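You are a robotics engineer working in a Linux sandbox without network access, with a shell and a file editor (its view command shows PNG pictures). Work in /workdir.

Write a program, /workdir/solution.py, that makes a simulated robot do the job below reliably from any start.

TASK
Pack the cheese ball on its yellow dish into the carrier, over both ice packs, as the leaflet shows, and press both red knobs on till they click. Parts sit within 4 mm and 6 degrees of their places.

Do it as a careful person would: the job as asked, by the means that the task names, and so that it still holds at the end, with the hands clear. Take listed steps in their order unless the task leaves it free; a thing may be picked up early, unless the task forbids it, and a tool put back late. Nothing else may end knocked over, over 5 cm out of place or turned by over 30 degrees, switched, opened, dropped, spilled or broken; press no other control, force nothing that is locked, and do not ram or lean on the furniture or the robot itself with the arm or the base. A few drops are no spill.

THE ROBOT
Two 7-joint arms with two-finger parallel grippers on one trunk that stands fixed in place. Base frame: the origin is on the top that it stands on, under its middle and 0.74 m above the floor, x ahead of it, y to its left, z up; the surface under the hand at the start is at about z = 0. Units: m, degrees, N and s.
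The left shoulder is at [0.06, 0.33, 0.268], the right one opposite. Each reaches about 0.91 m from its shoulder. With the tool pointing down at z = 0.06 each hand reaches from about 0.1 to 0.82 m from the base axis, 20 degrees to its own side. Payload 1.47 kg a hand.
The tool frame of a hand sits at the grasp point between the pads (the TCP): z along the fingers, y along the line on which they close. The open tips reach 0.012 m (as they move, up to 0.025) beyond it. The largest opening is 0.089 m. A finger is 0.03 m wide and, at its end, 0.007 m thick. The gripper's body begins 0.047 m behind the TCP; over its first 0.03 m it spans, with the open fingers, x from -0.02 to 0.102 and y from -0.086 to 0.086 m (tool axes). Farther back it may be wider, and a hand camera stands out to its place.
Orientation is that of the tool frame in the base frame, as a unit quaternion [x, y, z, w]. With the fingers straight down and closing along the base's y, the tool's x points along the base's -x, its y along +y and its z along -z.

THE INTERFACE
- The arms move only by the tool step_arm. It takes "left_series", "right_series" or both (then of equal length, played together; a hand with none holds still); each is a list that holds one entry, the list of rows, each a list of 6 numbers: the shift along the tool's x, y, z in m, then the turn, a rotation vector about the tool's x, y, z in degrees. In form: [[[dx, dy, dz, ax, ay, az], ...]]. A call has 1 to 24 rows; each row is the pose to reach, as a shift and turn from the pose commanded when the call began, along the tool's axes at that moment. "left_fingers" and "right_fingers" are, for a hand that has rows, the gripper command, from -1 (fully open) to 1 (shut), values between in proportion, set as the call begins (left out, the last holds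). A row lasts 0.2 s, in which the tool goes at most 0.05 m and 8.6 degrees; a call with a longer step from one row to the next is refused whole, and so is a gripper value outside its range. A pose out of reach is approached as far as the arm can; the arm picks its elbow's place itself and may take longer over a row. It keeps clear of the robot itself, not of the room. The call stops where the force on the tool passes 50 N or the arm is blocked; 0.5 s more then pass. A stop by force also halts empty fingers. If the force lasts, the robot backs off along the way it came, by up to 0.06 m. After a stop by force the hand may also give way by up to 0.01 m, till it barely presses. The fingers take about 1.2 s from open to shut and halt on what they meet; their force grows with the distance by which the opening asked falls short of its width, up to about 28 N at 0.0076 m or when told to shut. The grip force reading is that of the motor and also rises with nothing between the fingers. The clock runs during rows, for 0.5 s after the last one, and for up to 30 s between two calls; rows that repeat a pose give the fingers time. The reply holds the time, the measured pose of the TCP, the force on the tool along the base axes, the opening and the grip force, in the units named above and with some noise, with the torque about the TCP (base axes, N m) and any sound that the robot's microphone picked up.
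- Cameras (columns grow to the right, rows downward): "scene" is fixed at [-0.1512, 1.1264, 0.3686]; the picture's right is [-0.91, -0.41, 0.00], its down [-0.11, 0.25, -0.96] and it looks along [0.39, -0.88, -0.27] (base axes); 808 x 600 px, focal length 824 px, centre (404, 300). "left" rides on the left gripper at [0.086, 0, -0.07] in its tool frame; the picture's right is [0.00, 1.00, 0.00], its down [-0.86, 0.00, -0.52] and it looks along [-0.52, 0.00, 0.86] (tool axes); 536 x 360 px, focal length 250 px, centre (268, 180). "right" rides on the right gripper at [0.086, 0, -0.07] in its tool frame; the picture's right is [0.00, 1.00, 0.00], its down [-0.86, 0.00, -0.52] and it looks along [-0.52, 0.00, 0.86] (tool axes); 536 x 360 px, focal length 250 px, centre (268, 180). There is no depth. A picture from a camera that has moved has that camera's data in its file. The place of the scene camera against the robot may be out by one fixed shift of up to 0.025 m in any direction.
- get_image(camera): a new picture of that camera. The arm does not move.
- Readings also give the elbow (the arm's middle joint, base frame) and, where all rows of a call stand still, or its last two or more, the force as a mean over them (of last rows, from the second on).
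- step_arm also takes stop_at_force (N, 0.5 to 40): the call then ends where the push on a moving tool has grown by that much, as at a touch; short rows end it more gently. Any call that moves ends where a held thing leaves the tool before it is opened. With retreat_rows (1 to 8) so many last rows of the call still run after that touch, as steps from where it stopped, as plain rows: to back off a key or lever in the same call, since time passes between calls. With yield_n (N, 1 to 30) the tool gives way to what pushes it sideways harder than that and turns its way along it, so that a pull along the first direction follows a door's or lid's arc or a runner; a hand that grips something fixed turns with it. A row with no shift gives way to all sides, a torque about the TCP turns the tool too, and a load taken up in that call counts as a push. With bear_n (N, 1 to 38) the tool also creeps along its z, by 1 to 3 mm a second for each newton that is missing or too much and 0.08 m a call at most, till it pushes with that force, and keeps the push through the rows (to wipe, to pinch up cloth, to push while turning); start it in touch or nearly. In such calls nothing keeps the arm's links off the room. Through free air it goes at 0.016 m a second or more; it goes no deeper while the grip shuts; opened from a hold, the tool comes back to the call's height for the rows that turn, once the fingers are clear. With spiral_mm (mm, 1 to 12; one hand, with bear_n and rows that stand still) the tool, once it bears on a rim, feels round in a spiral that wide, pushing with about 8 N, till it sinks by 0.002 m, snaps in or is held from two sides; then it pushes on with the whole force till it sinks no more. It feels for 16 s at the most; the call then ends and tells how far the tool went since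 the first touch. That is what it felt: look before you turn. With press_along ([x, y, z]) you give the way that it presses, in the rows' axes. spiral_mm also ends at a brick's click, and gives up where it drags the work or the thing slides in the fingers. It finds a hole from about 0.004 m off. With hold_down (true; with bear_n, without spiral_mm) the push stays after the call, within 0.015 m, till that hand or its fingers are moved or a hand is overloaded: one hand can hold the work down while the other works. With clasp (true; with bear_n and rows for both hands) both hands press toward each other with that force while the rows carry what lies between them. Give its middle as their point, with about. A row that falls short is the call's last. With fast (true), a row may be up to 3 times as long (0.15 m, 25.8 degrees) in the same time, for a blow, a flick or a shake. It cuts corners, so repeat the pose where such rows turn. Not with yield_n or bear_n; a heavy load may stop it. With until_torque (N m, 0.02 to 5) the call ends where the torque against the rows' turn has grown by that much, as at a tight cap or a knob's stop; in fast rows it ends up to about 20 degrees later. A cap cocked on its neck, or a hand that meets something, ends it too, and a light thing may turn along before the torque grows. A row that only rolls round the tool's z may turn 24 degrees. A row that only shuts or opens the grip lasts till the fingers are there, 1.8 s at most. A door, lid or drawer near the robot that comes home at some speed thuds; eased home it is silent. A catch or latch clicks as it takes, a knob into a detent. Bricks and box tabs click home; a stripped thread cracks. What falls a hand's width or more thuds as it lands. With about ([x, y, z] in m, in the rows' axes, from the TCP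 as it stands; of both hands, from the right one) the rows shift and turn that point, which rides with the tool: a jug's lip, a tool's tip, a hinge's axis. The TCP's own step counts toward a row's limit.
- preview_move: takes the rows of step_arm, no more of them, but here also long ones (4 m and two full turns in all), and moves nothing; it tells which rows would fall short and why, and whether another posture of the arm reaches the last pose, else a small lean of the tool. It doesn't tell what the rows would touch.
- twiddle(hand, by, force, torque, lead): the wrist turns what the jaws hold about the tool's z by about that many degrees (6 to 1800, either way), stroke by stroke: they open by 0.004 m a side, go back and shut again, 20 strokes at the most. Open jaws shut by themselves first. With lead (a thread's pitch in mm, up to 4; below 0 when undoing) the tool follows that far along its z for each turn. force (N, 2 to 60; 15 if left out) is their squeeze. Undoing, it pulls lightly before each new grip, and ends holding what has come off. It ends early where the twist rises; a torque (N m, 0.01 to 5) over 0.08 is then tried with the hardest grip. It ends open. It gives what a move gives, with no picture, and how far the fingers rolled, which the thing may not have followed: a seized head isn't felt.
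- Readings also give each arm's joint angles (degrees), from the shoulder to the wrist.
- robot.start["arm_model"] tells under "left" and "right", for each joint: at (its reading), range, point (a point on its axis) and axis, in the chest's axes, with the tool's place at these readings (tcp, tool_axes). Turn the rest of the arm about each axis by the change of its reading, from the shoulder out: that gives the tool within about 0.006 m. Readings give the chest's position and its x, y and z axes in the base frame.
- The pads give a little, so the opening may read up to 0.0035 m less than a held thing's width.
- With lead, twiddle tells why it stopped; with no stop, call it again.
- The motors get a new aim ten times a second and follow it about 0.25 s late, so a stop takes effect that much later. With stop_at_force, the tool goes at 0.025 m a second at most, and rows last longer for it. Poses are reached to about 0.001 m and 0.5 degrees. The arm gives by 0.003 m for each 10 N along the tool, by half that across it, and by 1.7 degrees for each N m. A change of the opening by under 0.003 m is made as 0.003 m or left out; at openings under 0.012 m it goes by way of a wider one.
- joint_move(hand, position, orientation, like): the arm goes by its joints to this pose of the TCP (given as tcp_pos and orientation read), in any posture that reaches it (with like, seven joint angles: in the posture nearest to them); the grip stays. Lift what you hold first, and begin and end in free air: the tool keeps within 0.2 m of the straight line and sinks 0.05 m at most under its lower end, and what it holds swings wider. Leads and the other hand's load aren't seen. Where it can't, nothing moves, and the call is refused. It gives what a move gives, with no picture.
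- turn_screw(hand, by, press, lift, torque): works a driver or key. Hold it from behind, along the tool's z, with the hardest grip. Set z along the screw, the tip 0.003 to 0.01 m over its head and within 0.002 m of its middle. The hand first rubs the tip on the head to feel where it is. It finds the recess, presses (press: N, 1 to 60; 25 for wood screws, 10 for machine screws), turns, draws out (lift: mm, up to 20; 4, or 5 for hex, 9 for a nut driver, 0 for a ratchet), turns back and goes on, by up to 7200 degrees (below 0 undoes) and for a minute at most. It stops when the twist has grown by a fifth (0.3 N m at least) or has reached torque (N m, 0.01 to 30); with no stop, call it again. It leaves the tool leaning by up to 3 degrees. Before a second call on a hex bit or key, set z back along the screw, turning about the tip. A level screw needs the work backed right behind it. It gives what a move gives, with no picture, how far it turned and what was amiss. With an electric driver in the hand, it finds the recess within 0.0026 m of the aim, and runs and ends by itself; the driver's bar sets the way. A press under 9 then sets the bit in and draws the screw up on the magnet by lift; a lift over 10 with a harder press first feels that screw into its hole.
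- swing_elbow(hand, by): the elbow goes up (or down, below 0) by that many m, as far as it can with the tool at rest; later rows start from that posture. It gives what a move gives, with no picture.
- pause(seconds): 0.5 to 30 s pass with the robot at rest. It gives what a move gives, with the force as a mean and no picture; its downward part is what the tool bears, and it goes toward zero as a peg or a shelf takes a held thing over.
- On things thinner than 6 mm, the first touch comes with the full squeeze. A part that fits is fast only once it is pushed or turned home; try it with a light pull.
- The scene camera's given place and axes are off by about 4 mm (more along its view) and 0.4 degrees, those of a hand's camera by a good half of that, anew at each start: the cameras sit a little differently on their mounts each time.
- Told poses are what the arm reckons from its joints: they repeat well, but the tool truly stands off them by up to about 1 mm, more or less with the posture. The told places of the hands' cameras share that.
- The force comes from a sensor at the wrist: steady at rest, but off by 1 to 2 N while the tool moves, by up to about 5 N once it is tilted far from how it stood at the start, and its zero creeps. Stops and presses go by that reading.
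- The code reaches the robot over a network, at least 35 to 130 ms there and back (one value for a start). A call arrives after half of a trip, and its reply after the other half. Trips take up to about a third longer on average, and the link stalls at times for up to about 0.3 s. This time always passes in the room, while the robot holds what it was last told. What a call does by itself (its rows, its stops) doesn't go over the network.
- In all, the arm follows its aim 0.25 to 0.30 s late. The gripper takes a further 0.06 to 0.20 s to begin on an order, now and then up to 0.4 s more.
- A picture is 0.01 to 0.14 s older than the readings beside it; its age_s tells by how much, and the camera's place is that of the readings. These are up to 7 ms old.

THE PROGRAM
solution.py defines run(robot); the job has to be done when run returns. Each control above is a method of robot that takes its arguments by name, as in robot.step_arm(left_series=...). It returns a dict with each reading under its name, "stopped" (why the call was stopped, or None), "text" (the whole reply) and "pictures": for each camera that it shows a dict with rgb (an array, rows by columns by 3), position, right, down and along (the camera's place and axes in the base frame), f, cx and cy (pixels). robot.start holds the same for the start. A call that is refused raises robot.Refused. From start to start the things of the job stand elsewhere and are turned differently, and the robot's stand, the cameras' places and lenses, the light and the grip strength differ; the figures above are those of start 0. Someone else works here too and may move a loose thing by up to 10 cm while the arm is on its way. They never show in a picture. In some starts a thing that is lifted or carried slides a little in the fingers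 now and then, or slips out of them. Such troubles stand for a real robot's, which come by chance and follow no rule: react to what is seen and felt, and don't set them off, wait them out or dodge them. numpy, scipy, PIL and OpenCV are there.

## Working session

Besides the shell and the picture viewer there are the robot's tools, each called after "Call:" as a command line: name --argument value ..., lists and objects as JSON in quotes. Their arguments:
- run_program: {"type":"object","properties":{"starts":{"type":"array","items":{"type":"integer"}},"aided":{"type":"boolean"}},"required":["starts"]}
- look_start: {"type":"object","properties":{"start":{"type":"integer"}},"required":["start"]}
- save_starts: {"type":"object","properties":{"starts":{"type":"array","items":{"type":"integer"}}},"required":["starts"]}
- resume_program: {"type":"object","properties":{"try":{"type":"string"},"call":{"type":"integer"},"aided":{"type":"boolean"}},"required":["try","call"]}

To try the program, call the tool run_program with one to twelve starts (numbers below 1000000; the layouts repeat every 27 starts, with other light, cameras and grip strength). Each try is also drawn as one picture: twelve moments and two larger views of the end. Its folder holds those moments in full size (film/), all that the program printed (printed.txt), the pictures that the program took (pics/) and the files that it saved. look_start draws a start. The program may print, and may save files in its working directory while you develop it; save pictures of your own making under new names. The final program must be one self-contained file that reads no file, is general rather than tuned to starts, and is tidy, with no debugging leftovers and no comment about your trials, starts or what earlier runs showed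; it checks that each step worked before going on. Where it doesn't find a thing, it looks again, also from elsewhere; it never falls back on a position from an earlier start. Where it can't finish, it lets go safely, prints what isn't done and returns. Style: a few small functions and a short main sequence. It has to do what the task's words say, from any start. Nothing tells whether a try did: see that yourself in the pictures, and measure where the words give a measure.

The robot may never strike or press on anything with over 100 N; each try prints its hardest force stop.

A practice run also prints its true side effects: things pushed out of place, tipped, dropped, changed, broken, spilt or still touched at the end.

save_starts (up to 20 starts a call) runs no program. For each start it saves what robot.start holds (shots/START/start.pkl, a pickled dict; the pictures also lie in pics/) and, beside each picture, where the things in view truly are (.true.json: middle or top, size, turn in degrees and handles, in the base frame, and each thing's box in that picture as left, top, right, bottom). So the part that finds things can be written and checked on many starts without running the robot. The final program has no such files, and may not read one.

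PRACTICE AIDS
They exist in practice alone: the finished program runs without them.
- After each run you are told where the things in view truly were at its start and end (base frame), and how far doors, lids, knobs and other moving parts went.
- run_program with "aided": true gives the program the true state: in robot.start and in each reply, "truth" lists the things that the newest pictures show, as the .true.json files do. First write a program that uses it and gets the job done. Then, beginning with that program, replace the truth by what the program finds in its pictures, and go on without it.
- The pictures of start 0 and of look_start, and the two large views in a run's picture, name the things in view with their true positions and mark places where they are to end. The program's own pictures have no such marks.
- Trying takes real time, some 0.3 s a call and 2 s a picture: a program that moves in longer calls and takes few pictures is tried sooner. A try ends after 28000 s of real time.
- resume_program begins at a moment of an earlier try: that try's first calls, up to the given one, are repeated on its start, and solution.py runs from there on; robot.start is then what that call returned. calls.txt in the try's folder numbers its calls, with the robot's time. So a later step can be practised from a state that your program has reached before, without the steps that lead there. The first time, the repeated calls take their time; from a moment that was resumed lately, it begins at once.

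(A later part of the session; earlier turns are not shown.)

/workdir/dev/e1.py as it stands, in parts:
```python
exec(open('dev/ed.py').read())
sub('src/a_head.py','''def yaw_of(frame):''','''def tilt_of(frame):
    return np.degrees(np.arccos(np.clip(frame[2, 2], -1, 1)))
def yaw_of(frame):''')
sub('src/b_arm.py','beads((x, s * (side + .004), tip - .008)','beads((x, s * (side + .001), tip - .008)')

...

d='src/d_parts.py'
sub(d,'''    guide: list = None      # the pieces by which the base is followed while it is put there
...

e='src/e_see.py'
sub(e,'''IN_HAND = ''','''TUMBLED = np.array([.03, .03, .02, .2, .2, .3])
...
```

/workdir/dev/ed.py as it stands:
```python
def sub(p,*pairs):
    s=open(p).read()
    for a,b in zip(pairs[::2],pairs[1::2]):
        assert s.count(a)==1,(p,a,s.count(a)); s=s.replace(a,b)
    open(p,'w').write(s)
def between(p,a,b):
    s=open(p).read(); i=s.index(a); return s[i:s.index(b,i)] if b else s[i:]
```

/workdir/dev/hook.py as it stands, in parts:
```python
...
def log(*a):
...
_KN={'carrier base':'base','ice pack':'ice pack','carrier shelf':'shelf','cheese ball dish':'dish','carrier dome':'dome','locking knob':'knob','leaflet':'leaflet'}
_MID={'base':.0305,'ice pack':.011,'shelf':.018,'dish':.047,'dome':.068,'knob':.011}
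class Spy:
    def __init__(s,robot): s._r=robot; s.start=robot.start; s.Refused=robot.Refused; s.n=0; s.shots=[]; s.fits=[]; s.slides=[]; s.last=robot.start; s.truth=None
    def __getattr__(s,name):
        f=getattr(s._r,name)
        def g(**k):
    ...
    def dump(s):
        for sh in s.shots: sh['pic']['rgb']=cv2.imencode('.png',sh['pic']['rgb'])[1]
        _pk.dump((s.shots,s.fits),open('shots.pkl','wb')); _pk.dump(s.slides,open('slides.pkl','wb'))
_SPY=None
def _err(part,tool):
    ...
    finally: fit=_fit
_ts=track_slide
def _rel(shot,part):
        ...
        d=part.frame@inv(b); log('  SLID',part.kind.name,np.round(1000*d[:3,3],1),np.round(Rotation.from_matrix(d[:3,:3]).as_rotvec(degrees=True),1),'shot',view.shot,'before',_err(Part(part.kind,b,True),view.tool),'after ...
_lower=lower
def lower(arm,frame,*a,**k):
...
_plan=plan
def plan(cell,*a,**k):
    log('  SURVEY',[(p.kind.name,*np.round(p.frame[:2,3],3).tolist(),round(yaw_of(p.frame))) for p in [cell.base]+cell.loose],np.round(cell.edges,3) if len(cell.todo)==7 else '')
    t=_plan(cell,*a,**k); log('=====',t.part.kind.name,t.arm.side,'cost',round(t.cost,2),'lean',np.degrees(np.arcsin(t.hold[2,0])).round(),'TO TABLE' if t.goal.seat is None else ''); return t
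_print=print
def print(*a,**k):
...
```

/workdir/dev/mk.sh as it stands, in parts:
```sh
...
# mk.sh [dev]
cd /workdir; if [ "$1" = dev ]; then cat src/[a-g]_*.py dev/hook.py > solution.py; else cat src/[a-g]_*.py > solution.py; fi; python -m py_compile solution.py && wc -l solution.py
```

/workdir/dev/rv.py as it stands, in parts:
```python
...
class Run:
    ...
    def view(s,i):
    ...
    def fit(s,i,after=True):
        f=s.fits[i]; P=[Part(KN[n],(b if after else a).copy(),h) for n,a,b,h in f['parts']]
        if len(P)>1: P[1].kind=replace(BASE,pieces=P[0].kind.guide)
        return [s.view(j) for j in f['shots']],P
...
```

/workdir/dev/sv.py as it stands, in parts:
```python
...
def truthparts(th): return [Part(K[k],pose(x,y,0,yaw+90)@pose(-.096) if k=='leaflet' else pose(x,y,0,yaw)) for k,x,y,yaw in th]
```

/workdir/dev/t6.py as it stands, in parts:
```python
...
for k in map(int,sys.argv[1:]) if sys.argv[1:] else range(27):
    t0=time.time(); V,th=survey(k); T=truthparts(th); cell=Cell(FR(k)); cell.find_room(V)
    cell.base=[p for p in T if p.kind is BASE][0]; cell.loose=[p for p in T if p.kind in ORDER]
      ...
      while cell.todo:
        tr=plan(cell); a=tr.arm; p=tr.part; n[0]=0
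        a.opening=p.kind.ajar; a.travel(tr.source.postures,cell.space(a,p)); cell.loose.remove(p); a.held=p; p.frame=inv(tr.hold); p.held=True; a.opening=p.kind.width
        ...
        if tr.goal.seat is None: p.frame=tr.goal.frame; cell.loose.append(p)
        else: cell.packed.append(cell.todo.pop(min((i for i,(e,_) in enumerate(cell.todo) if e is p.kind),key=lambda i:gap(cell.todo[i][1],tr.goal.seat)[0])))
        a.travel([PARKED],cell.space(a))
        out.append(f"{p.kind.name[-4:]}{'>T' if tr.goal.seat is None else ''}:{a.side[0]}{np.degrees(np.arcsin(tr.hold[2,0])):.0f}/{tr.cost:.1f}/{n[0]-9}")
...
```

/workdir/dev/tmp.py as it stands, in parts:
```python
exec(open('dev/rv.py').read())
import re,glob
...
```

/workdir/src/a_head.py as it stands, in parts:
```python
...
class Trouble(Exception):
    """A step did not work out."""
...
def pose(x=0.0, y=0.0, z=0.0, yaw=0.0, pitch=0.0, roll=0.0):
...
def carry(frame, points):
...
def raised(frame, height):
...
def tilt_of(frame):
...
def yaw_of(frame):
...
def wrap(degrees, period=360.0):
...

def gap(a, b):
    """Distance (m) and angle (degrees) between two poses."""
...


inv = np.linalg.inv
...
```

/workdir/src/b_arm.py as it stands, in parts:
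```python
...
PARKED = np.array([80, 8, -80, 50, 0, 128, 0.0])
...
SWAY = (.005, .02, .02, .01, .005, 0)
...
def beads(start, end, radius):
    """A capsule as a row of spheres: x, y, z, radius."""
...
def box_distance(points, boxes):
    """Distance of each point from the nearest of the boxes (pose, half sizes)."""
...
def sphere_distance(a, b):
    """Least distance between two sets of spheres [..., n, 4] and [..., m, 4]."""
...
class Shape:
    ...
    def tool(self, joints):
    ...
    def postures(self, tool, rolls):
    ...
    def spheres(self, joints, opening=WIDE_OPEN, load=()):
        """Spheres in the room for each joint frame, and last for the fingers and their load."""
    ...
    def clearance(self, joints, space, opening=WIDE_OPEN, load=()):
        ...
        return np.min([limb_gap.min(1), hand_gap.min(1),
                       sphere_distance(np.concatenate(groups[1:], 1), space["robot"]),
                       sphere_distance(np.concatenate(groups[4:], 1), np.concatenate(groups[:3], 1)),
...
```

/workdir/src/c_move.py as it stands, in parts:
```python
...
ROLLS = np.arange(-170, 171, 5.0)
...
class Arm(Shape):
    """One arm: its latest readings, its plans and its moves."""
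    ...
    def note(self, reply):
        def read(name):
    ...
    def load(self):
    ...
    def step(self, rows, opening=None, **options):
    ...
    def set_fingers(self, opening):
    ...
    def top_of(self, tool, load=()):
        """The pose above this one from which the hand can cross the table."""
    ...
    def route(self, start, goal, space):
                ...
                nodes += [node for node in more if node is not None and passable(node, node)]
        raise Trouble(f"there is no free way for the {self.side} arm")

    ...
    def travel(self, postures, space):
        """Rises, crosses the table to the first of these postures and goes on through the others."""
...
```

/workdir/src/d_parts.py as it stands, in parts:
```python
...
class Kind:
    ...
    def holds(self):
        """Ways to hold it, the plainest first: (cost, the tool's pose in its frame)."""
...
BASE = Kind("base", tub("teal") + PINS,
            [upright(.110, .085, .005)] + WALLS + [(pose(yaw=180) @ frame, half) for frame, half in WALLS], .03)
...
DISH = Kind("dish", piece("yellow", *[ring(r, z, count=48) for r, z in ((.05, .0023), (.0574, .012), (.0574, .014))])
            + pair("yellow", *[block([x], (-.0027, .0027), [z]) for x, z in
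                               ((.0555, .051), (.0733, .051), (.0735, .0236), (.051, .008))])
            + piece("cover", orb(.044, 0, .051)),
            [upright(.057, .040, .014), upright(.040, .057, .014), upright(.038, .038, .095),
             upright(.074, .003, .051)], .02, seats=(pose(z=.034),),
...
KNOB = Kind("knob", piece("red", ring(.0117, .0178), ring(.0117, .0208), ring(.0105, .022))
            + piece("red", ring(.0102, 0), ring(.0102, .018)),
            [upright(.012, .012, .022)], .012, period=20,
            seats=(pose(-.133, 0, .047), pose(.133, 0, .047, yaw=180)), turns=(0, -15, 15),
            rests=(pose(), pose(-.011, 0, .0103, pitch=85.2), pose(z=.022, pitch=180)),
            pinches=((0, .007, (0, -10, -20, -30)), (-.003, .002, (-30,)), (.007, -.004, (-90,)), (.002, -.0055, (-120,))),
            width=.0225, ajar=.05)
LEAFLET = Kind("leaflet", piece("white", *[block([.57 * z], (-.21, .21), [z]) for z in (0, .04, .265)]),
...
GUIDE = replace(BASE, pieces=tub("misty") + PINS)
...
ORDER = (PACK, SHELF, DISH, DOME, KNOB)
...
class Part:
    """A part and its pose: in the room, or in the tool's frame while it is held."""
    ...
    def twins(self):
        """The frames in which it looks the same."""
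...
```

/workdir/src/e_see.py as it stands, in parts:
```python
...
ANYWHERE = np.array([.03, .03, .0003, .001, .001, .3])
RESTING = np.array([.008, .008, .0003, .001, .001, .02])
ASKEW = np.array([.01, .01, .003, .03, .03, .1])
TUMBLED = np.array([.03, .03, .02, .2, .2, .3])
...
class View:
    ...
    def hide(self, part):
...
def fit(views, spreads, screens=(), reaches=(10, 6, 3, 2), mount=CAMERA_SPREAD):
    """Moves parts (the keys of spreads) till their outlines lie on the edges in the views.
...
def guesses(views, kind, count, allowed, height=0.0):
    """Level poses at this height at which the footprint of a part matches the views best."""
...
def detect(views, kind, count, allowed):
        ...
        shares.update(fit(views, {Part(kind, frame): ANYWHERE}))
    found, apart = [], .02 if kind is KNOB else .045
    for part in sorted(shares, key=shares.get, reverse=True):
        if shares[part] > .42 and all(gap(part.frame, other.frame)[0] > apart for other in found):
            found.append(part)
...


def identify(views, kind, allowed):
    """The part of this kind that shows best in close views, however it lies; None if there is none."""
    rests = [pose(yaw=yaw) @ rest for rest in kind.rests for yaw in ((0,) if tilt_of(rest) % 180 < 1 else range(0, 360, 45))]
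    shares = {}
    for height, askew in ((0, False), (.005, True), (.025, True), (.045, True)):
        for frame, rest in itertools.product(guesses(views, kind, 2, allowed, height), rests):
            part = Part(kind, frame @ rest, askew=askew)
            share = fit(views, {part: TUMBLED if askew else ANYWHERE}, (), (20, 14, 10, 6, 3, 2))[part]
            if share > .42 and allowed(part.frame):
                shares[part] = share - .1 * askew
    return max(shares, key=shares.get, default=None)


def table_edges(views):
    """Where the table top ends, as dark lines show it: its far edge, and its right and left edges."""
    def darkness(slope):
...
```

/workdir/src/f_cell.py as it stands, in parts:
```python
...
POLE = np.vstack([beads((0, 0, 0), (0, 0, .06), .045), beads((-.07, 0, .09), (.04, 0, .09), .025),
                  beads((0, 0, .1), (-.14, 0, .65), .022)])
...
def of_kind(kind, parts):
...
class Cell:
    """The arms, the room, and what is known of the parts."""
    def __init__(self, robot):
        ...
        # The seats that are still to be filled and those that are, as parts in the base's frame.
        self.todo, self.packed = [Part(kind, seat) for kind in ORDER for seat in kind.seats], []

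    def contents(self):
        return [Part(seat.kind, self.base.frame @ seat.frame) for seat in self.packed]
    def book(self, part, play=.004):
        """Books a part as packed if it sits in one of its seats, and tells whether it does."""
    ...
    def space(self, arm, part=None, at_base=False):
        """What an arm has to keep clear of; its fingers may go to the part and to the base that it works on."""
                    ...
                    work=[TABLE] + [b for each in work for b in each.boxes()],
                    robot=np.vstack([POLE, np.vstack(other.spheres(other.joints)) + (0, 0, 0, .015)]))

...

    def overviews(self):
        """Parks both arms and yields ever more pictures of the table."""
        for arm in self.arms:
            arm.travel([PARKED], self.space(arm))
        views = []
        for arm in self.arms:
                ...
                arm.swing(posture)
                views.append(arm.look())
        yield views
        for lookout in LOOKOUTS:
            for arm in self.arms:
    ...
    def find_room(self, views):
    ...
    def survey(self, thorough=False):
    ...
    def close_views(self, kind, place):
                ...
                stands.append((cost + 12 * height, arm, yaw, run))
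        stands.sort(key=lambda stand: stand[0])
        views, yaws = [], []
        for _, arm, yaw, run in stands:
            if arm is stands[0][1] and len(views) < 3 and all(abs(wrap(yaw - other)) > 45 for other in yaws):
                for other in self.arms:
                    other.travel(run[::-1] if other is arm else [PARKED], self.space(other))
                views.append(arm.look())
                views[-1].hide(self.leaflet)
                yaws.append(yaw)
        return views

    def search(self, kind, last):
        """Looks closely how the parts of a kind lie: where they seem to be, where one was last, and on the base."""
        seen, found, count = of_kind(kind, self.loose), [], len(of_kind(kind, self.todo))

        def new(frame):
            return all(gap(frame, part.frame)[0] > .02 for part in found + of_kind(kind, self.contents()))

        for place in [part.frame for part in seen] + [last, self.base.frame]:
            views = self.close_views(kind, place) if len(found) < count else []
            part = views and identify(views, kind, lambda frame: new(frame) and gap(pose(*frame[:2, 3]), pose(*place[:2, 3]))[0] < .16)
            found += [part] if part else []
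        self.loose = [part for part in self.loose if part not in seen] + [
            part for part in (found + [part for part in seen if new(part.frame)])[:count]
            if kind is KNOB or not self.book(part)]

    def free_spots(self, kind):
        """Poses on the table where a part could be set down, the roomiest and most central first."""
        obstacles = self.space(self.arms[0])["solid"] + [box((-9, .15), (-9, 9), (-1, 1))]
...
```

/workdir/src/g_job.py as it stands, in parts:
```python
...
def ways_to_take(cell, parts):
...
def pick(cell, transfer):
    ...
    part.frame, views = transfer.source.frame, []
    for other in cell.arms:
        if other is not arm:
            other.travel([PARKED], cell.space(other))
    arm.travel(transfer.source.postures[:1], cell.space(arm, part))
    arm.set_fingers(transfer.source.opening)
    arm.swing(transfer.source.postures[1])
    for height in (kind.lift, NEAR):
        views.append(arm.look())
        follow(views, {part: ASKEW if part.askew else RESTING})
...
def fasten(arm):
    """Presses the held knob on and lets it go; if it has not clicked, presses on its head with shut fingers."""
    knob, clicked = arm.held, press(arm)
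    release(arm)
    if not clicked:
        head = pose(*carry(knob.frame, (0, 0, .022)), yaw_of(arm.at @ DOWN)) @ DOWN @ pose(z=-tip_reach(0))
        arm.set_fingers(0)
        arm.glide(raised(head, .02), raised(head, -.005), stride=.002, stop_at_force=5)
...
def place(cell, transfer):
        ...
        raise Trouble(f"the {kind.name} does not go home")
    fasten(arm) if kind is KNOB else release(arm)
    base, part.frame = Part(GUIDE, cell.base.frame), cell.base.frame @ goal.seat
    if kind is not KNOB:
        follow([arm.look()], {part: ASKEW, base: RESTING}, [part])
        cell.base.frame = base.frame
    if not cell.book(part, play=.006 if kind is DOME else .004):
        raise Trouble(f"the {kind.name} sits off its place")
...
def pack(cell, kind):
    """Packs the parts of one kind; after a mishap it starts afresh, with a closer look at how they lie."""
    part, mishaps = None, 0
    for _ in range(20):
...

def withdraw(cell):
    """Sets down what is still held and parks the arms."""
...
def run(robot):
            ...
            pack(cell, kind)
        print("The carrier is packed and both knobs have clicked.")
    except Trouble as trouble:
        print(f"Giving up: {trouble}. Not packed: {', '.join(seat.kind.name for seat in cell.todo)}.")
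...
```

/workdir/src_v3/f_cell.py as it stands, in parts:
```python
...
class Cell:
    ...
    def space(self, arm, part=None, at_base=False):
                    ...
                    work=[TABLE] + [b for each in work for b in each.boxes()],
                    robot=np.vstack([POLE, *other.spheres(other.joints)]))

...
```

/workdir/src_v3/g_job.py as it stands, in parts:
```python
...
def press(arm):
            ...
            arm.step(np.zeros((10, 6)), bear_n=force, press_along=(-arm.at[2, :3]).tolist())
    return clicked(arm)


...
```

```bash
cd /workdir && cat > dev/e2.py <<'E'
exec(open('dev/ed.py').read())
d='src/d_parts.py'
sub(d,between(d,'            rests=(pose(), pose(-.011','            width=.0225'),
'''            rests=(pose(), pose(.011, 0, .0102, pitch=-85.2), pose(z=.022, pitch=180)),
            pinches=((0, .007, (0, -10, -20, -30)),     # the others serve to stand it up when it has fallen over
                     (-.003, .002, (-30,)), (-.007, -.004, (90,)), (.0048, .0052, (150,))),
''')
f='src/f_cell.py'
sub(f,between(f,'        stands.sort(','    def free_spots'),
'''        stands.sort(key=lambda stand: stand[0])
        views, yaws = [], []
        for _, arm, yaw, run in stands:
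            if arm is stands[0][1] and len(views) < 3 and all(abs(wrap(yaw - other)) > 45 for other in yaws):
                arm.travel(run[::-1], self.space(arm))
                views.append(arm.look())
                views[-1].hide(self.leaflet)
                yaws.append(yaw)
        self.park()
        return views

    def search(self, kind, places):
        """Looks closely how the parts of a kind lie: where they seem to be, else at these places or on the base."""
        seen, found, visited, count = of_kind(kind, self.loose), [], [], len(of_kind(kind, self.todo))

        def new(frame):
            return all(apart(frame, part.frame) > .02 for part in found + of_kind(kind, self.contents()))

        for place in [part.frame for part in seen] + places + [self.base.frame]:
            if len(found) < count and new(place) and all(apart(place, other) > .02 for other in visited):
                visited.append(place)
                found += identify(self.close_views(kind, place), kind,
                                  lambda frame: new(frame) and apart(frame, place) < .16)
        found += [part for part in seen if new(part.frame)]
        self.loose = [part for part in self.loose if part not in seen]
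        self.loose += [part for part in found[:count] if kind is KNOB or not self.book(part)]

''',
'''    def overviews(self):
        """Parks both arms and yields ever more pictures of the table."""
        for arm in self.arms:
            arm.travel([PARKED], self.space(arm))
''','''    def park(self):
        for arm in self.arms:
            arm.travel([PARKED], self.space(arm))

    def overviews(self):
        """Parks both arms and yields ever more pictures of the table."""
        self.park()
''','''                    views.append(arm.look())
                    arm.travel([PARKED], self.space(arm))
''','''                    views.append(arm.look())
                    self.park()
''',
'''[Part(kind, seat) for kind in ORDER for seat in kind.seats], []
''','''[Part(kind, seat) for kind in ORDER for seat in kind.seats], []
        self.clicks = 0
''')
sub('src/a_head.py','''def gap(a, b):''','''def apart(a, b):
    """The distance between two poses as seen from above."""
    return np.hypot(*(a - b)[:2, 3])


def gap(a, b):''')
e='src/e_see.py'
sub(e,between(e,'def identify(','def table_edges'),'''def identify(views, kind, allowed):
    """The part of this kind that shows best in close views, however it lies, in a list that may be empty."""
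    rests = [pose(yaw=yaw) @ rest for rest in kind.rests
             for yaw in range(0, 360, 45 if 45 < tilt_of(rest) < 135 else 360)]
    shares = {}
    for height in (0, .005, .025, .045) if views else ():
        for frame, rest in itertools.product(guesses(views, kind, 2, allowed, height), rests):
            part = Part(kind, frame @ rest, askew=height > 0)
            share = fit(views, {part: TUMBLED if part.askew else ANYWHERE}, (), (20, 14, 10, 6, 3, 2))[part]
            if share > .42 and allowed(part.frame):
                shares[part] = share - .1 * part.askew
    return sorted(shares, key=shares.get)[-1:]


''','''    found, apart = [], .02 if kind is KNOB else .045''','''    found, least = [], .02 if kind is KNOB else .045''',
'''all(gap(part.frame, other.frame)[0] > apart for''','''all(apart(part.frame, other.frame) > least for''')
g='src/g_job.py'
sub(g,between(g,'    for other in cell.arms:\n        if other is not arm','    for height in (kind.lift, NEAR):\n        views.append(arm.look())'),
'''    arm.set_fingers(transfer.source.opening)
    arm.travel(transfer.source.postures, cell.space(arm, part))
''',
'''if it has not clicked, presses on its head with shut fingers."""''','''if it has not clicked, presses on its head. Tells whether it did."""''',
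'''    if not clicked:
        raise Trouble("the knob does not click")
''','''    return clicked
''',
'''    fasten(arm) if kind is KNOB else release(arm)
    base, part.frame = Part(GUIDE, cell.base.frame), cell.base.frame @ goal.seat
    if kind is not KNOB:
        follow([arm.look()], {part: ASKEW, base: RESTING}, [part])
        cell.base.frame = base.frame
''','''    if kind is KNOB:
        cell.clicks += fasten(arm)
        part.frame = cell.base.frame @ goal.seat
    else:
        release(arm)
        base, part.frame = Part(GUIDE, cell.base.frame), cell.base.frame @ goal.seat
        follow([arm.look()], {part: ASKEW, base: RESTING}, [part])
        cell.base.frame = base.frame
''',
between(g,'    part, mishaps = None, 0','def withdraw'),
'''    parts, mishaps = [], 0
    for _ in range(16):
        try:
            put_aside(cell)
            cell.survey(thorough=mishaps > 3)
            if mishaps or not of_kind(kind, cell.loose):
                cell.search(kind, [part.frame for part in parts])
            parts = of_kind(kind, cell.loose) or parts
            if of_kind(kind, cell.loose):
                transfer = plan(cell, parts)
                pick(cell, transfer)
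                place(cell, transfer)
            elif of_kind(kind, cell.todo):
                raise Trouble(f"the {kind.name} is nowhere to be seen")
        except Trouble as trouble:
            print(f"Trying again: {trouble}.")
            mishaps += 1
        if not of_kind(kind, cell.todo):
            return
    raise Trouble(f"the {kind.name} could not be packed")


''',
'''        print("The carrier is packed and both knobs have clicked.")
''','''        print("The carrier is packed;", "both knobs have clicked." if cell.clicks == 2 else "a knob has not clicked.")
''')
h='dev/hook.py'
sub(h,between(h,'_ts=track_slide','_lower=lower'),'''_cg,_ng=check_grip,note_grip
def _rel(shot,tool,part):
    sh=_SPY.shots[shot]; T=[t for t in sh['truth'] or () if _KN.get(t['name'])==part.kind.name]
    if not T: return None
    c=carry(tool@part.frame,(0,0,_MID[part.kind.name])); t=min(T,key=lambda t:np.linalg.norm(c-t['centre']))
    return carry(inv(tool),t['centre']),t.get('tilt')
def note_grip(arm):
    _ng(arm); arm.first=len(_SPY.shots)-1; arm.r0=_rel(arm.first,arm.at,arm.held)
def check_grip(arm):
    part=arm.held; b=part.frame; view=_cg(arm)
    r0,r1=arm.r0,_rel(view.shot,view.tool,part)
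    _SPY.slides.append(dict(first=arm.first,shot=view.shot,kind=part.kind.name,gripped=arm.gripped,before=b,after=part.frame))
    ts=r0 and r1 and np.linalg.norm(r1[0]-r0[0])>.0025
    if ts or part.frame is not arm.gripped:
        d=gap(part.frame,arm.gripped); log('  SLID',part.kind.name,f'{1000*d[0]:.1f}mm {d[1]:.1f}deg shot',view.shot,'TRUE' if ts else '',np.round(1000*(r1[0]-r0[0]),1) if r0 and r1 else '','after',_err(part,view.tool))
    return view
_id=identify
def identify(views,kind,allowed):
    r=_id(views,kind,allowed); _SPY.idents.append(dict(shots=[v.shot for v in views],kind=kind.name))
    log('  IDENT',kind.name,[v.shot for v in views],[(np.round(p.frame[:3,3],3).tolist(),p.askew,_err(p,None)) for p in r]); return r
''','s.slides=[];','s.slides=[]; s.idents=[];',"_pk.dump(s.slides,open('slides.pkl','wb'))","_pk.dump(s.slides,open('slides.pkl','wb')); _pk.dump(s.idents,open('idents.pkl','wb'))",
"def plan(cell,*a,**k):\n    log('  SURVEY'","def plan(cell,*a,**k):\n    log('  SURVEY'",
"np.degrees(np.arcsin(t.hold[2,0])).round()","round(np.degrees(np.arctan2(t.hold[2,0],-t.hold[2,2]))),'x',round(t.hold[0,3],3),'open',t.source.opening",
"            s.last=r\n","            s.last=r\n            if name=='pause': return r\n")
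t='dev/t6.py'
sub(t,'tr=plan(cell);','tr=plan(cell,of_kind(cell.todo[0].kind,cell.loose));',
between(t,'        else: cell.packed','        a.travel([PARKED]'),'''        else: p.frame=tr.goal.frame; assert cell.book(p)
''','cell.find_room(V)','cell.find_room(copy.deepcopy(V))')
sub('dev/rv.py','replace(BASE,pieces=P[0].kind.guide)','GUIDE')
E
python dev/e2.py && bash dev/mk.sh dev && (python dev/t6.py $(seq 0 13) > /tmp/a.txt 2>&1 & python dev/t6.py $(seq 14 26) > /tmp/b.txt 2>&1; wait; cat /tmp/a.txt /tmp/b.txt | cut -c1-170)
```

```text
1421 solution.py
0 pack:r-10/0.6/0 pack:l-10/1.0/-1 helf:r-0/0.3/-1 dish:l-10/1.0/-1 dome:l10/0.1/-1 knob:l-10/0.7/-1 knob:r-20/1.8/1 13s
1 pack:r-0/0.1/-1 pack:l10/1.6/-1 helf:l-0/0.1/1 dish:l-10/0.6/-1 dome:l10/0.1/-1 knob:r-10/0.7/2 knob:l-10/0.9/-1 8s
2 pack:r-0/0.3/-1 pack:l30/2.9/3 helf:r-0/0.3/-1 dish:r-10/0.7/-1 dome:l10/0.1/-1 knob:r-10/1.6/-1 knob>T:r-30/1.7/-1 knob:l-10/0.8/-1 18s
3 pack:l-0/0.3/0 pack:r-0/0.5/-1 helf:r10/0.5/0 dish:r-10/0.5/-1 dome:r10/0.3/-1 knob:r-10/0.7/-1 knob:r-20/1.1/-1 4s
4 pack:r-0/0.2/0 pack:l-10/0.9/-1 helf:l-0/0.1/-1 dish:l-10/0.6/-1 dome:l-0/0.4/-1 knob:l-10/0.8/0 knob:r-10/2.9/2 8s
5 pack:l-0/0.1/-1 pack:r-10/0.8/-1 helf:r-0/0.1/-1 dish:l-10/0.6/0 dome:l10/0.1/-1 knob:r-10/0.7/-1 knob:l-20/1.0/0 4s
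6 pack:l-0/0.2/-1 pack:r-10/0.6/-1 helf:r-0/0.0/1 dish:r-0/0.9/-1 dome:l10/0.1/0 knob:r-10/0.7/-1 knob:l-0/4.5/1 5s
7 pack:r-0/0.2/-1 pack:l-0/1.6/-1 helf:r-0/0.0/-1 dish:r-10/0.9/-1 dome:l10/0.1/-1 knob:r-10/0.7/-1 knob:r-10/0.8/-1 7s
8 pack:r-0/0.1/-1 pack:l-0/0.2/-1 helf:r-0/0.0/-1 dish:r-10/0.7/-1 dome:l10/0.1/-1 knob:r-10/0.7/-1 knob:l-10/0.7/1 6s
9 pack:r-0/0.1/-1 pack:r10/1.6/0 helf:r-0/0.1/0 dish:r-10/0.6/-1 dome:l10/0.0/-1 knob:l-10/0.7/0 knob:l-10/0.8/0 7s
10 pack:r-0/0.1/-1 pack:l-0/0.1/0 helf:r-0/0.0/-1 dish:r-10/0.6/-1 dome:l10/0.1/0 knob:r-10/0.7/-1 knob:r-20/1.0/-1 5s
11 pack:l-0/0.1/-1 pack:r-0/0.1/-1 helf:r-0/0.1/0 dish:r-10/0.5/-1 dome:r10/0.1/-1 knob:r-10/2.4/-1 knob:r-0/3.4/-1 6s
12 pack:l-0/0.7/-1 pack:r-0/1.6/0 helf:l-0/0.1/0 dish:l-10/0.9/-1 dome:l10/0.0/0 knob:l-10/0.7/0 knob:l-10/1.1/-1 10s
13 pack:r-0/0.1/-1 pack:r-0/0.2/-1 helf:r-0/0.1/-1 dish:l-20/1.2/0 dome:l10/0.1/-1 knob:r-10/1.5/-1 knob:r-20/2.1/-1 6s
14 pack:r-0/0.2/-1 pack:l-0/1.4/-1 helf:r-0/0.1/-1 dish:l-10/0.6/-1 dome:l10/0.1/-1 knob:r-10/0.7/-1 knob:r-20/1.3/-1 6s
15 pack:r-0/0.3/0 pack:r-0/0.5/-1 helf:r-0/0.0/-1 dish:l-10/0.9/-1 dome:l10/0.1/-1 knob:r-10/0.9/-1 knob:r-20/1.0/0 6s
16 pack:r-0/0.1/-1 pack:l-10/1.0/-1 helf:r-0/0.1/-1 dish:l-10/1.1/1 dome:l10/0.0/-1 knob:l-10/0.7/-1 knob:l-10/0.7/0 8s
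17 pack:r10/0.6/0 pack:r-0/0.7/-1 helf:l-0/0.1/1 dish:l-10/0.6/-1 dome:l10/0.5/1 knob:r-10/0.7/-1 knob:l-10/0.7/-1 9s
18 pack:l-0/0.1/-1 pack:r-0/0.3/-1 helf:r-10/0.5/-1 dish:r-10/0.6/-1 dome:l10/0.1/-1 knob:l-10/0.7/-1 knob:r-20/1.5/-1 7s
19 pack:r-0/0.2/-1 pack:r-0/0.3/-1 helf:r-0/0.2/-1 dish:l-10/0.6/-1 dome:l10/0.1/-1 knob:r-10/0.7/-1 knob:l-10/1.0/1 5s
20 pack:r-0/0.2/-1 pack:r-10/2.0/0 helf:r-0/0.0/-1 dish:r-0/1.0/-1 dome:l10/0.1/-1 knob:l-10/0.8/-1 knob:r-20/1.0/1 7s
21 pack:l-0/0.1/-1 pack:r-0/0.7/-1 helf:r10/0.5/0 dish:r-10/0.6/-1 dome:r10/0.2/-1 knob:r-10/0.7/-1 knob:r-20/1.2/-1 4s
22 pack:r-0/0.5/0 pack:l10/1.0/-1 helf:l-0/0.1/0 !!! the dish cannot be brought to its place 4s
23 pack:r-0/0.1/-1 pack:l-10/0.8/-1 helf:l-0/0.0/-1 dish:l-10/0.6/-1 dome:l-0/0.5/0 knob:l-10/0.8/-1 knob:l-20/1.0/0 6s
24 pack:r-0/0.4/-1 pack:l20/1.5/-1 helf:r-0/0.3/-1 dish:l-10/0.7/-1 dome:l10/0.0/-1 knob:l-10/0.7/-1 knob:r-10/1.2/-1 8s
25 pack:l-0/0.1/-1 pack:r-0/0.6/-1 helf:r-0/0.0/0 dish:r-10/0.7/-1 dome:l10/0.1/-1 knob:r-10/0.7/-1 knob:r-10/0.7/-1 5s
26 pack:r-0/0.1/-1 pack:l-0/0.2/0 helf:r-0/0.0/-1 dish:r-10/0.6/-1 dome:l10/0.4/0 knob:l-10/0.7/0 knob:r-10/1.2/-1 6s
```

```bash
cd /workdir && cat > dev/tmp.py <<'E'
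exec(open('dev/sv.py').read())
class FR:
    class Refused(Exception): pass
    def __init__(s,k): s.start=pickle.load(open(f'shots/{k}/start.pkl','rb'))
k=22
V,th=survey(k); T=truthparts(th); cell=Cell(FR(k)); cell.find_room(V)
cell.base=[p for p in T if p.kind is BASE][0]; cell.loose=[p for p in T if p.kind in ORDER[2:]]
cell.packed=cell.todo[:3]; cell.todo=cell.todo[3:]
for a in cell.arms: a.joints=PARKED; a.at=a.tool(PARKED)
print([(p.kind.name,p.frame[:2,3],round(yaw_of(p.frame))) for p in [cell.base]+cell.loose],cell.edges)
P=of_kind(DISH,cell.loose)
seats=[(cell.base.frame@s.frame@pose(yaw=y),s.frame@pose(yaw=y)) for s in of_kind(DISH,cell.todo) for y in (0,180)]
for c,w in ways_to_take(cell,P):
    g=berth(w.arm,DISH,w.hold,seats,cell.space(w.arm,P[0],True),.022)
    print(w.arm.side,round(c,2),w.source.cost,g.cost)
print(len(cell.free_spots(DISH)),[ (s[:2,3].round(2).tolist(),round(yaw_of(s))) for s in cell.free_spots(DISH)[:30]])
E
python dev/tmp.py
```

```text
[('base', array([0.31 , 0.058]), -179), ('dish', array([ 0.111, -0.15 ]), 105), ('dome', array([0.473, 0.503]), 49), ('knob', array([ 0.234, -0.27 ]), 177), ('knob', array([ 0.317, -0.083]), 66)] (np.float64(0.736), np.float64(-0.488), np.float64(0.6920000000000001))
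left 0.0 inf 0.04323186088616719
right 0.0 inf 0.04297295375305553
left 0.4 inf 0.08453467012784963
right 0.4 inf 0.031149170892632267
left 0.8 inf 0.11876001109699492
right 0.8 inf 0.03669885862656043
left 1.2 inf 0.032523808891323926
right 1.2 inf 0.03914206451323717
126 [([0.4, -0.26], 90), ([0.44, -0.3], 0), ([0.44, -0.3], 45), ([0.44, -0.3], 90), ([0.44, -0.3], 135), ([0.48, -0.3], 0), ([0.48, -0.3], 45), ([0.48, -0.3], 90), ([0.48, -0.3], 135), ([0.52, -0.3], 0), ([0.52, -0.3], 45), ([0.52, -0.3], 90), ([0.52, -0.3], 135), ([0.44, -0.26], 135), ([0.44, -0.26], 45), ([0.44, -0.26], 0), ([0.44, -0.26], 90), ([0.4, -0.3], 90), ([0.4, -0.26], 45), ([0.4, -0.26], 135), ([0.52, -0.26], 0), ([0.4, -0.22], 0), ([0.4, -0.22], 90), ([0.48, -0.26], 0), ([0.4, -0.22], 135), ([0.4, -0.26], 0), ([0.4, -0.22], 45), ([0.4, -0.3], 45), ([0.4, -0.3], 135), ([0.48, -0.26], 45)]
```

```bash
cd /workdir && cat >> dev/tmp.py <<'E'
print('---')
def terms(arm,joints,space,opening):
    groups = arm.spheres(joints, opening)
    limb, hand = np.concatenate(groups[1:7], 1), groups[7]
    sway = np.concatenate([np.full(group.shape[1], SWAY[j]) for j, group in enumerate(groups[1:7])])
    return np.array([(box_distance(limb[..., :3], space["solid"] + space["work"]) - limb[..., 3] - sway).min(1),(box_distance(hand[..., :3], space["solid"]) - hand[..., 3]).min(1),
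     sphere_distance(np.concatenate(groups[1:], 1), POLE),sphere_distance(np.concatenate(groups[1:], 1), space["robot"][len(POLE):]),sphere_distance(np.concatenate(groups[4:], 1), np.concatenate(groups[:3], 1)),sphere_distance(np.concatenate(groups[6:], 1), np.concatenate(groups[3:5], 1))]).T
for arm in cell.arms:
  for c,h in DISH.holds():
    for tw in P[0].twins():
        tool=tw@h; out=[]
        for t in (tool,raised(tool,.08),arm.top_of(raised(tool,.08),DISH.beads(inv(h)))):
            J=arm.postures(t,ROLLS).reshape(-1,7); J=J[~np.isnan(J).any(1)]
            if len(J): m=terms(arm,J,cell.space(arm,P[0]),.035); out.append((len(J),(1000*m[m.min(1).argmax()]).astype(int).tolist()))
            else: out.append(None)
        print(arm.side,round(c,1),round(yaw_of(tw)),out)
E
python dev/tmp.py | sed -n '/---/,$p'; git diff --no-index src_v3/c_move.py src/c_move.py | grep -c .
```

```text
---
left 0.0 105 [(16, [16, 79, 48, 11, 128, 78]), (16, [87, 119, 77, 11, 128, 77]), (15, [171, 201, 4, -3, 128, 79])]
left 0.0 -75 [(14, [16, 91, 0, 138, 112, 73]), (16, [87, 119, 50, 122, 128, 75]), (8, [183, 192, 74, 109, 128, 75])]
left 0.4 105 [(16, [29, 78, 122, 4, 128, 75]), (17, [94, 119, 103, -8, 128, 76]), (16, [157, 202, -11, -29, 128, 79])]
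left 0.4 -75 [(15, [29, 90, -11, 162, 66, 81]), (14, [94, 119, 43, 157, 128, 74]), (11, [187, 193, 67, 145, 128, 74])]
left 0.8 105 [(14, [42, 76, 47, -8, 128, 78]), (14, [99, 119, 167, -12, 128, 74]), (14, [139, 202, 166, -26, 128, 73])]
left 0.8 -75 [(4, [42, 90, -13, 163, 68, 73]), (16, [99, 119, 38, 163, 123, 73]), (13, [189, 193, 62, 163, 128, 73])]
left 1.2 105 [(11, [53, 73, 150, -17, 128, 73]), (11, [98, 120, 153, -17, 128, 74]), (6, [105, 204, 132, -37, 128, 73])]
left 1.2 -75 [None, (9, [103, 120, 29, 165, 112, 72]), (15, [189, 194, 57, 165, 123, 73])]
right 0.0 105 [None, None, None]
right 0.0 -75 [(19, [16, 91, 0, 252, 18, 79]), (17, [-11, 119, 50, 252, 39, 78]), (16, [-19, 192, 74, 242, 83, 78])]
right 0.4 105 [None, None, None]
right 0.4 -75 [(19, [29, 90, -11, 237, 33, 81]), (16, [38, 119, 42, 237, 55, 78]), (15, [23, 193, 60, 230, 93, 78])]
right 0.8 105 [None, None, None]
right 0.8 -75 [(19, [42, 90, -13, 217, 121, 78]), (14, [34, 119, 36, 205, 80, 82]), (14, [36, 193, 38, 196, 101, 79])]
right 1.2 105 [None, None, None]
right 1.2 -75 [(20, [53, 89, -5, 176, 128, 78]), (17, [76, 120, 29, 163, 99, 73]), (13, [41, 194, 37, 155, 114, 81])]
0bash: git: command not found
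```

```bash
cd /workdir && cat > dev/e3.py <<'E'
exec(open('dev/ed.py').read())
sub('src/f_cell.py','np.vstack([POLE, np.vstack(other.spheres(other.joints)) + (0, 0, 0, .015)])','np.vstack([POLE, *other.spheres(other.joints)])')
sub('src/b_arm.py','''                       sphere_distance(np.concatenate(groups[1:], 1), space["robot"]),''','''                       sphere_distance(np.concatenate(groups[1:], 1), space["robot"]) / 2,     # a wider berth''')
E
python dev/e3.py; bash dev/mk.sh dev; python dev/t6.py 22; (JIG=1 python dev/t6.py > /tmp/a.txt 2>&1 & JIG=2 python dev/t6.py > /tmp/b.txt 2>&1; wait; cat /tmp/a.txt /tmp/b.txt | grep -E '!!!|>T|Error' | cut -c1-170)
```

```text
1421 solution.py
22 pack:r-10/0.5/0 pack:l-10/0.9/-1 helf:l-0/0.1/1 dish:l-0/2.2/-1 dome:l10/0.1/0 knob:l-10/1.6/-1 knob:l-10/1.6/-1 12s
6 pack:l-0/0.4/-1 pack:r-10/3.0/-1 helf:r-0/0.1/-1 dish:r-10/1.2/-1 dome:l10/0.1/0 knob:r-10/0.8/-1 knob>T:r-20/1.1/-1 knob:l-0/1.8/-1 15s
0 pack:l-0/0.7/-1 pack:l20/1.7/1 helf:r-0/0.1/-1 dish:l-10/0.7/-1 dome:l10/0.0/0 knob:l-10/0.7/-1 !!! there is no free way for the right arm 10s
2 pack:l-0/0.3/-1 pack:r-10/1.9/-1 helf:r-0/0.0/-1 dish:r-10/0.7/-1 dome:l10/0.1/-1 knob:r-20/1.3/-1 !!! the knob cannot be brought to its place 105s
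6 pack:r-0/0.2/-1 pack:r-20/3.3/0 helf:r-0/0.0/0 dish:r-0/1.0/-1 dome:r10/0.1/-1 knob:r-0/2.8/1 knob>T:r-10/1.1/0 knob:l-10/1.2/-1 16s
11 pack:l-0/0.3/-1 pack:r-10/0.9/-1 helf:r-0/0.0/0 dish:r-10/0.7/-1 dome:r10/0.1/-1 knob:r-20/0.9/-1 knob>T:r-10/0.7/-1 knob:l-20/1.5/-1 11s
13 pack:l-0/0.2/-1 pack:r-0/0.8/-1 helf:r-0/0.0/-1 dish:r-10/0.7/-1 dome:l10/0.5/1 knob:r-0/2.1/-1 knob>T:r-10/0.9/1 knob:l-10/1.6/0 13s
```

```bash
cd /workdir && cat > dev/e3.py <<'E'
exec(open('dev/ed.py').read())
sub('src/c_move.py','''        raise Trouble(f"there is no free way''','''        self.refused = np.vstack([self.refused, goal])
        raise Trouble(f"there is no free way''')
E
python dev/e3.py; cat > dev/drop.py <<'E'

# ---- dev: self-made drops
_RG=np.random.default_rng(); _LEFT=dict(_DROPS); _due=[None]
_pick=pick
def pick(cell,t):
    _pick(cell,t); k=t.part.kind.name; _due[0]=None
    if _LEFT.get(k,0)>0 and t.goal.seat is not None and _RG.random()<.8: _due[0]=int(_RG.integers(1,6))
def _drop(arm):
    k=arm.held.kind; _LEFT[k.name]-=1; _due[0]=None; log('  DROP',k.name,arm.at[:3,3])
    a=_RG.uniform(0,6.28); m=_RG.uniform(10,45) if k is KNOB else _RG.uniform(0,8); row=np.r_[0,0,0,m*np.cos(a),m*np.sin(a),0]
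    if arm.at[2,3]>.16: arm.step(np.linspace(0*row,row,8)[1:])
    o={f'{arm.side}_series':[np.zeros((2,6)).tolist()]}
    arm.robot.step_arm(**o,**{f'{arm.side}_fingers':-1.0}); arm.note(arm.robot.step_arm(**o,**{f'{arm.side}_fingers':1.0}))
_tt=Arm.turn_to
def _tt2(self,j,splits=2):
    r=_tt(self,j,splits)
    if self.held and _due[0]:
        _due[0]-=1
        if _due[0]==0: _drop(self)
    return r
Arm.turn_to=_tt2
_seat=seat
def seat(cell,arm,goal):
    if _due[0]: _drop(arm)
    return _seat(cell,arm,goal)
E
cat > dev/mk.sh <<'E'
#!/bin/bash
# mk.sh [dev [drops-dict]]
cd /workdir; if [ "$1" = dev ]; then cat src/[a-g]_*.py dev/hook.py > solution.py; else cat src/[a-g]_*.py > solution.py; fi
if [ -n "$2" ]; then echo "_DROPS=$2" >> solution.py; cat dev/drop.py >> solution.py; fi
python -m py_compile solution.py && wc -l solution.py
E
bash dev/mk.sh dev
```

```text
1422 solution.py
```

Call:
run_program --starts '[114,117,120,125]' --aided true

```text
start 114: the program ran to its end; ended at 500 s after 375 calls; force stops 0; side effects: none; picture: runs/014_start114/film.png
truly, at the start (base frame, m): carrier base middle [0.304, -0.224, 0.031], turned 5.0 degrees; ice pack middle [0.203, 0.034, 0.011], turned 16.0 degrees; ice pack middle [0.166, 0.2, 0.011], turned 27.0 degrees; carrier shelf middle [0.56, -0.573, 0.018], turned 134.0 degrees; cheese ball dish middle [0.189, -0.583, 0.047], turned -87.0 degrees; carrier dome middle [0.491, 0.195, 0.068], turned 137.0 degrees; locking knob middle [0.31, -0.729, 0.011], turned 37.0 degrees; locking knob middle [0.222, -0.367, 0.011], turned -11.0 degrees; leaflet middle [0.636, -0.204, 0.133], turned -90.0 degrees
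truly, at the end (base frame, m): carrier base middle [0.303, -0.223, 0.031], turned 5.0 degrees; ice pack middle [0.3, -0.183, 0.016], turned 5.0 degrees; ice pack middle [0.308, -0.262, 0.016], turned 5.0 degrees; carrier shelf middle [0.302, -0.223, 0.048], turned 5.0 degrees; cheese ball dish middle [0.305, -0.223, 0.081], turned 5.0 degrees; carrier dome middle [0.305, -0.223, 0.11], turned -175.0 degrees; locking knob middle [0.436, -0.21, 0.058], turned -39.0 degrees; locking knob middle [0.171, -0.235, 0.058], turned -86.0 degrees
Trying again: the shelf slipped out of the fingers.
The carrier is packed; both knobs have clicked.

start 117: the program ran to its end; ended at 936 s after 684 calls; force stops 0; side effects: none; picture: runs/014_start117/film.png
truly, at the start (base frame, m): carrier base middle [0.4, 0.181, 0.031], turned -87.0 degrees; ice pack middle [0.16, 0.153, 0.011], turned 46.0 degrees; ice pack middle [0.213, 0.379, 0.011], turned -104.0 degrees; carrier shelf middle [0.519, -0.244, 0.018], turned -158.0 degrees; cheese ball dish middle [0.219, -0.086, 0.047], turned -142.0 degrees; carrier dome middle [0.368, 0.513, 0.068], turned 86.0 degrees; locking knob middle [0.298, -0.37, 0.011], turned 163.0 degrees; locking knob middle [0.253, -0.297, 0.011], turned 13.0 degrees; leaflet middle [0.632, 0.11, 0.133], turned -95.0 degrees
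truly, at the end (base frame, m): carrier base middle [0.399, 0.179, 0.031], turned -86.0 degrees; ice pack middle [0.438, 0.182, 0.016], turned -86.0 degrees; ice pack middle [0.359, 0.176, 0.016], turned -86.0 degrees; carrier shelf middle [0.399, 0.18, 0.048], turned 94.0 degrees; cheese ball dish middle [0.399, 0.179, 0.081], turned 94.0 degrees; carrier dome middle [0.4, 0.179, 0.11], turned -86.0 degrees; locking knob middle [0.408, 0.047, 0.058], turned -5.0 degrees; locking knob middle [0.39, 0.312, 0.058], turned 49.0 degrees
truly, parts that move: microwave time dial turns from 0 (shut) to 330 (open) degrees: 0 at the start, 0 to 0 on the way, 0 at the end
Trying again: the ice pack slipped out of the fingers.
Trying again: the right arm was stopped (right hand): the held thing left the tool; the commanded pose is now the measured one.
Trying again: the right arm refused a move: it found no way there; nothing moved.
Trying again: the right arm refused a move: it found no way there; nothing moved.
Trying again: the right arm refused a move: it found no way there; nothing moved.
Trying again: the knob does not go home.
The carrier is packed; both knobs have clicked.

start 120: the program ran to its end; ended at 502 s after 361 calls; force stops 0; side effects: none; picture: runs/014_start120/film.png
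truly, at the start (base frame, m): carrier base middle [0.382, 0.049, 0.031], turned -90.0 degrees; ice pack middle [0.193, 0.326, 0.011], turned -138.0 degrees; ice pack middle [0.214, 0.512, 0.011], turned -42.0 degrees; carrier shelf middle [0.388, -0.273, 0.018], turned -167.0 degrees; cheese ball dish middle [0.189, 0.079, 0.047], turned -165.0 degrees; carrier dome middle [0.526, 0.398, 0.068], turned 155.0 degrees; locking knob middle [0.259, -0.083, 0.011], turned 164.0 degrees; locking knob middle [0.236, -0.358, 0.011], turned 128.0 degrees; leaflet middle [0.628, 0.017, 0.133], turned -91.0 degrees
truly, at the end (base frame, m): carrier base middle [0.383, 0.049, 0.031], turned -90.0 degrees; ice pack middle [0.423, 0.049, 0.016], turned -90.0 degrees; ice pack middle [0.343, 0.048, 0.016], turned -91.0 degrees; carrier shelf middle [0.383, 0.049, 0.048], turned -90.0 degrees; cheese ball dish middle [0.383, 0.049, 0.081], turned 90.0 degrees; carrier dome middle [0.382, 0.048, 0.11], turned -90.0 degrees; locking knob middle [0.382, -0.084, 0.058], turned -125.0 degrees; locking knob middle [0.383, 0.182, 0.058], turned 175.0 degrees
truly, parts that move: microwave time dial turns from 0 (shut) to 330 (open) degrees: 0 at the start, 0 to 0 on the way, 0 at the end
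Trying again: the dome is not where it was.
The carrier is packed; both knobs have clicked.

start 125: the program ran to its end; ended at 554 s after 406 calls; force stops 0; side effects: none; picture: runs/014_start125/film.png
truly, at the start (base frame, m): carrier base middle [0.394, 0.016, 0.031], turned -84.0 degrees; ice pack middle [0.226, 0.118, 0.011], turned 96.0 degrees; ice pack middle [0.226, 0.383, 0.011], turned -45.0 degrees; carrier shelf middle [0.255, -0.411, 0.018], turned -114.0 degrees; cheese ball dish middle [0.14, -0.068, 0.047], turned -67.0 degrees; carrier dome middle [0.572, 0.345, 0.068], turned -177.0 degrees; locking knob middle [0.256, -0.212, 0.011], turned 102.0 degrees; locking knob middle [0.352, -0.215, 0.011], turned -60.0 degrees; leaflet middle [0.625, -0.042, 0.133], turned -86.0 degrees
truly, at the end (base frame, m): carrier base middle [0.396, 0.015, 0.031], turned -83.0 degrees; ice pack middle [0.435, 0.02, 0.016], turned 97.0 degrees; ice pack middle [0.357, 0.011, 0.016], turned 97.0 degrees; carrier shelf middle [0.396, 0.014, 0.048], turned 97.0 degrees; cheese ball dish middle [0.396, 0.014, 0.081], turned -83.0 degrees; carrier dome middle [0.396, 0.014, 0.11], turned 96.0 degrees; locking knob middle [0.381, 0.147, 0.058], turned 179.0 degrees; locking knob middle [0.411, -0.117, 0.058], turned -37.0 degrees
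truly, parts that move: microwave start button slides from 0 (shut) to 2 (open) mm: -0 at the start, -0 to -0 on the way, -0 at the end; microwave time dial turns from 0 (shut) to 330 (open) degrees: 0 at the start, 0 to 0 on the way, 0 at the end; microwave stop button slides from 0 (shut) to 2 (open) mm: -0 at the start, -0 to -0 on the way, -0 at the end
Trying again: the knob is not where it was.
The carrier is packed; both knobs have clicked.
```

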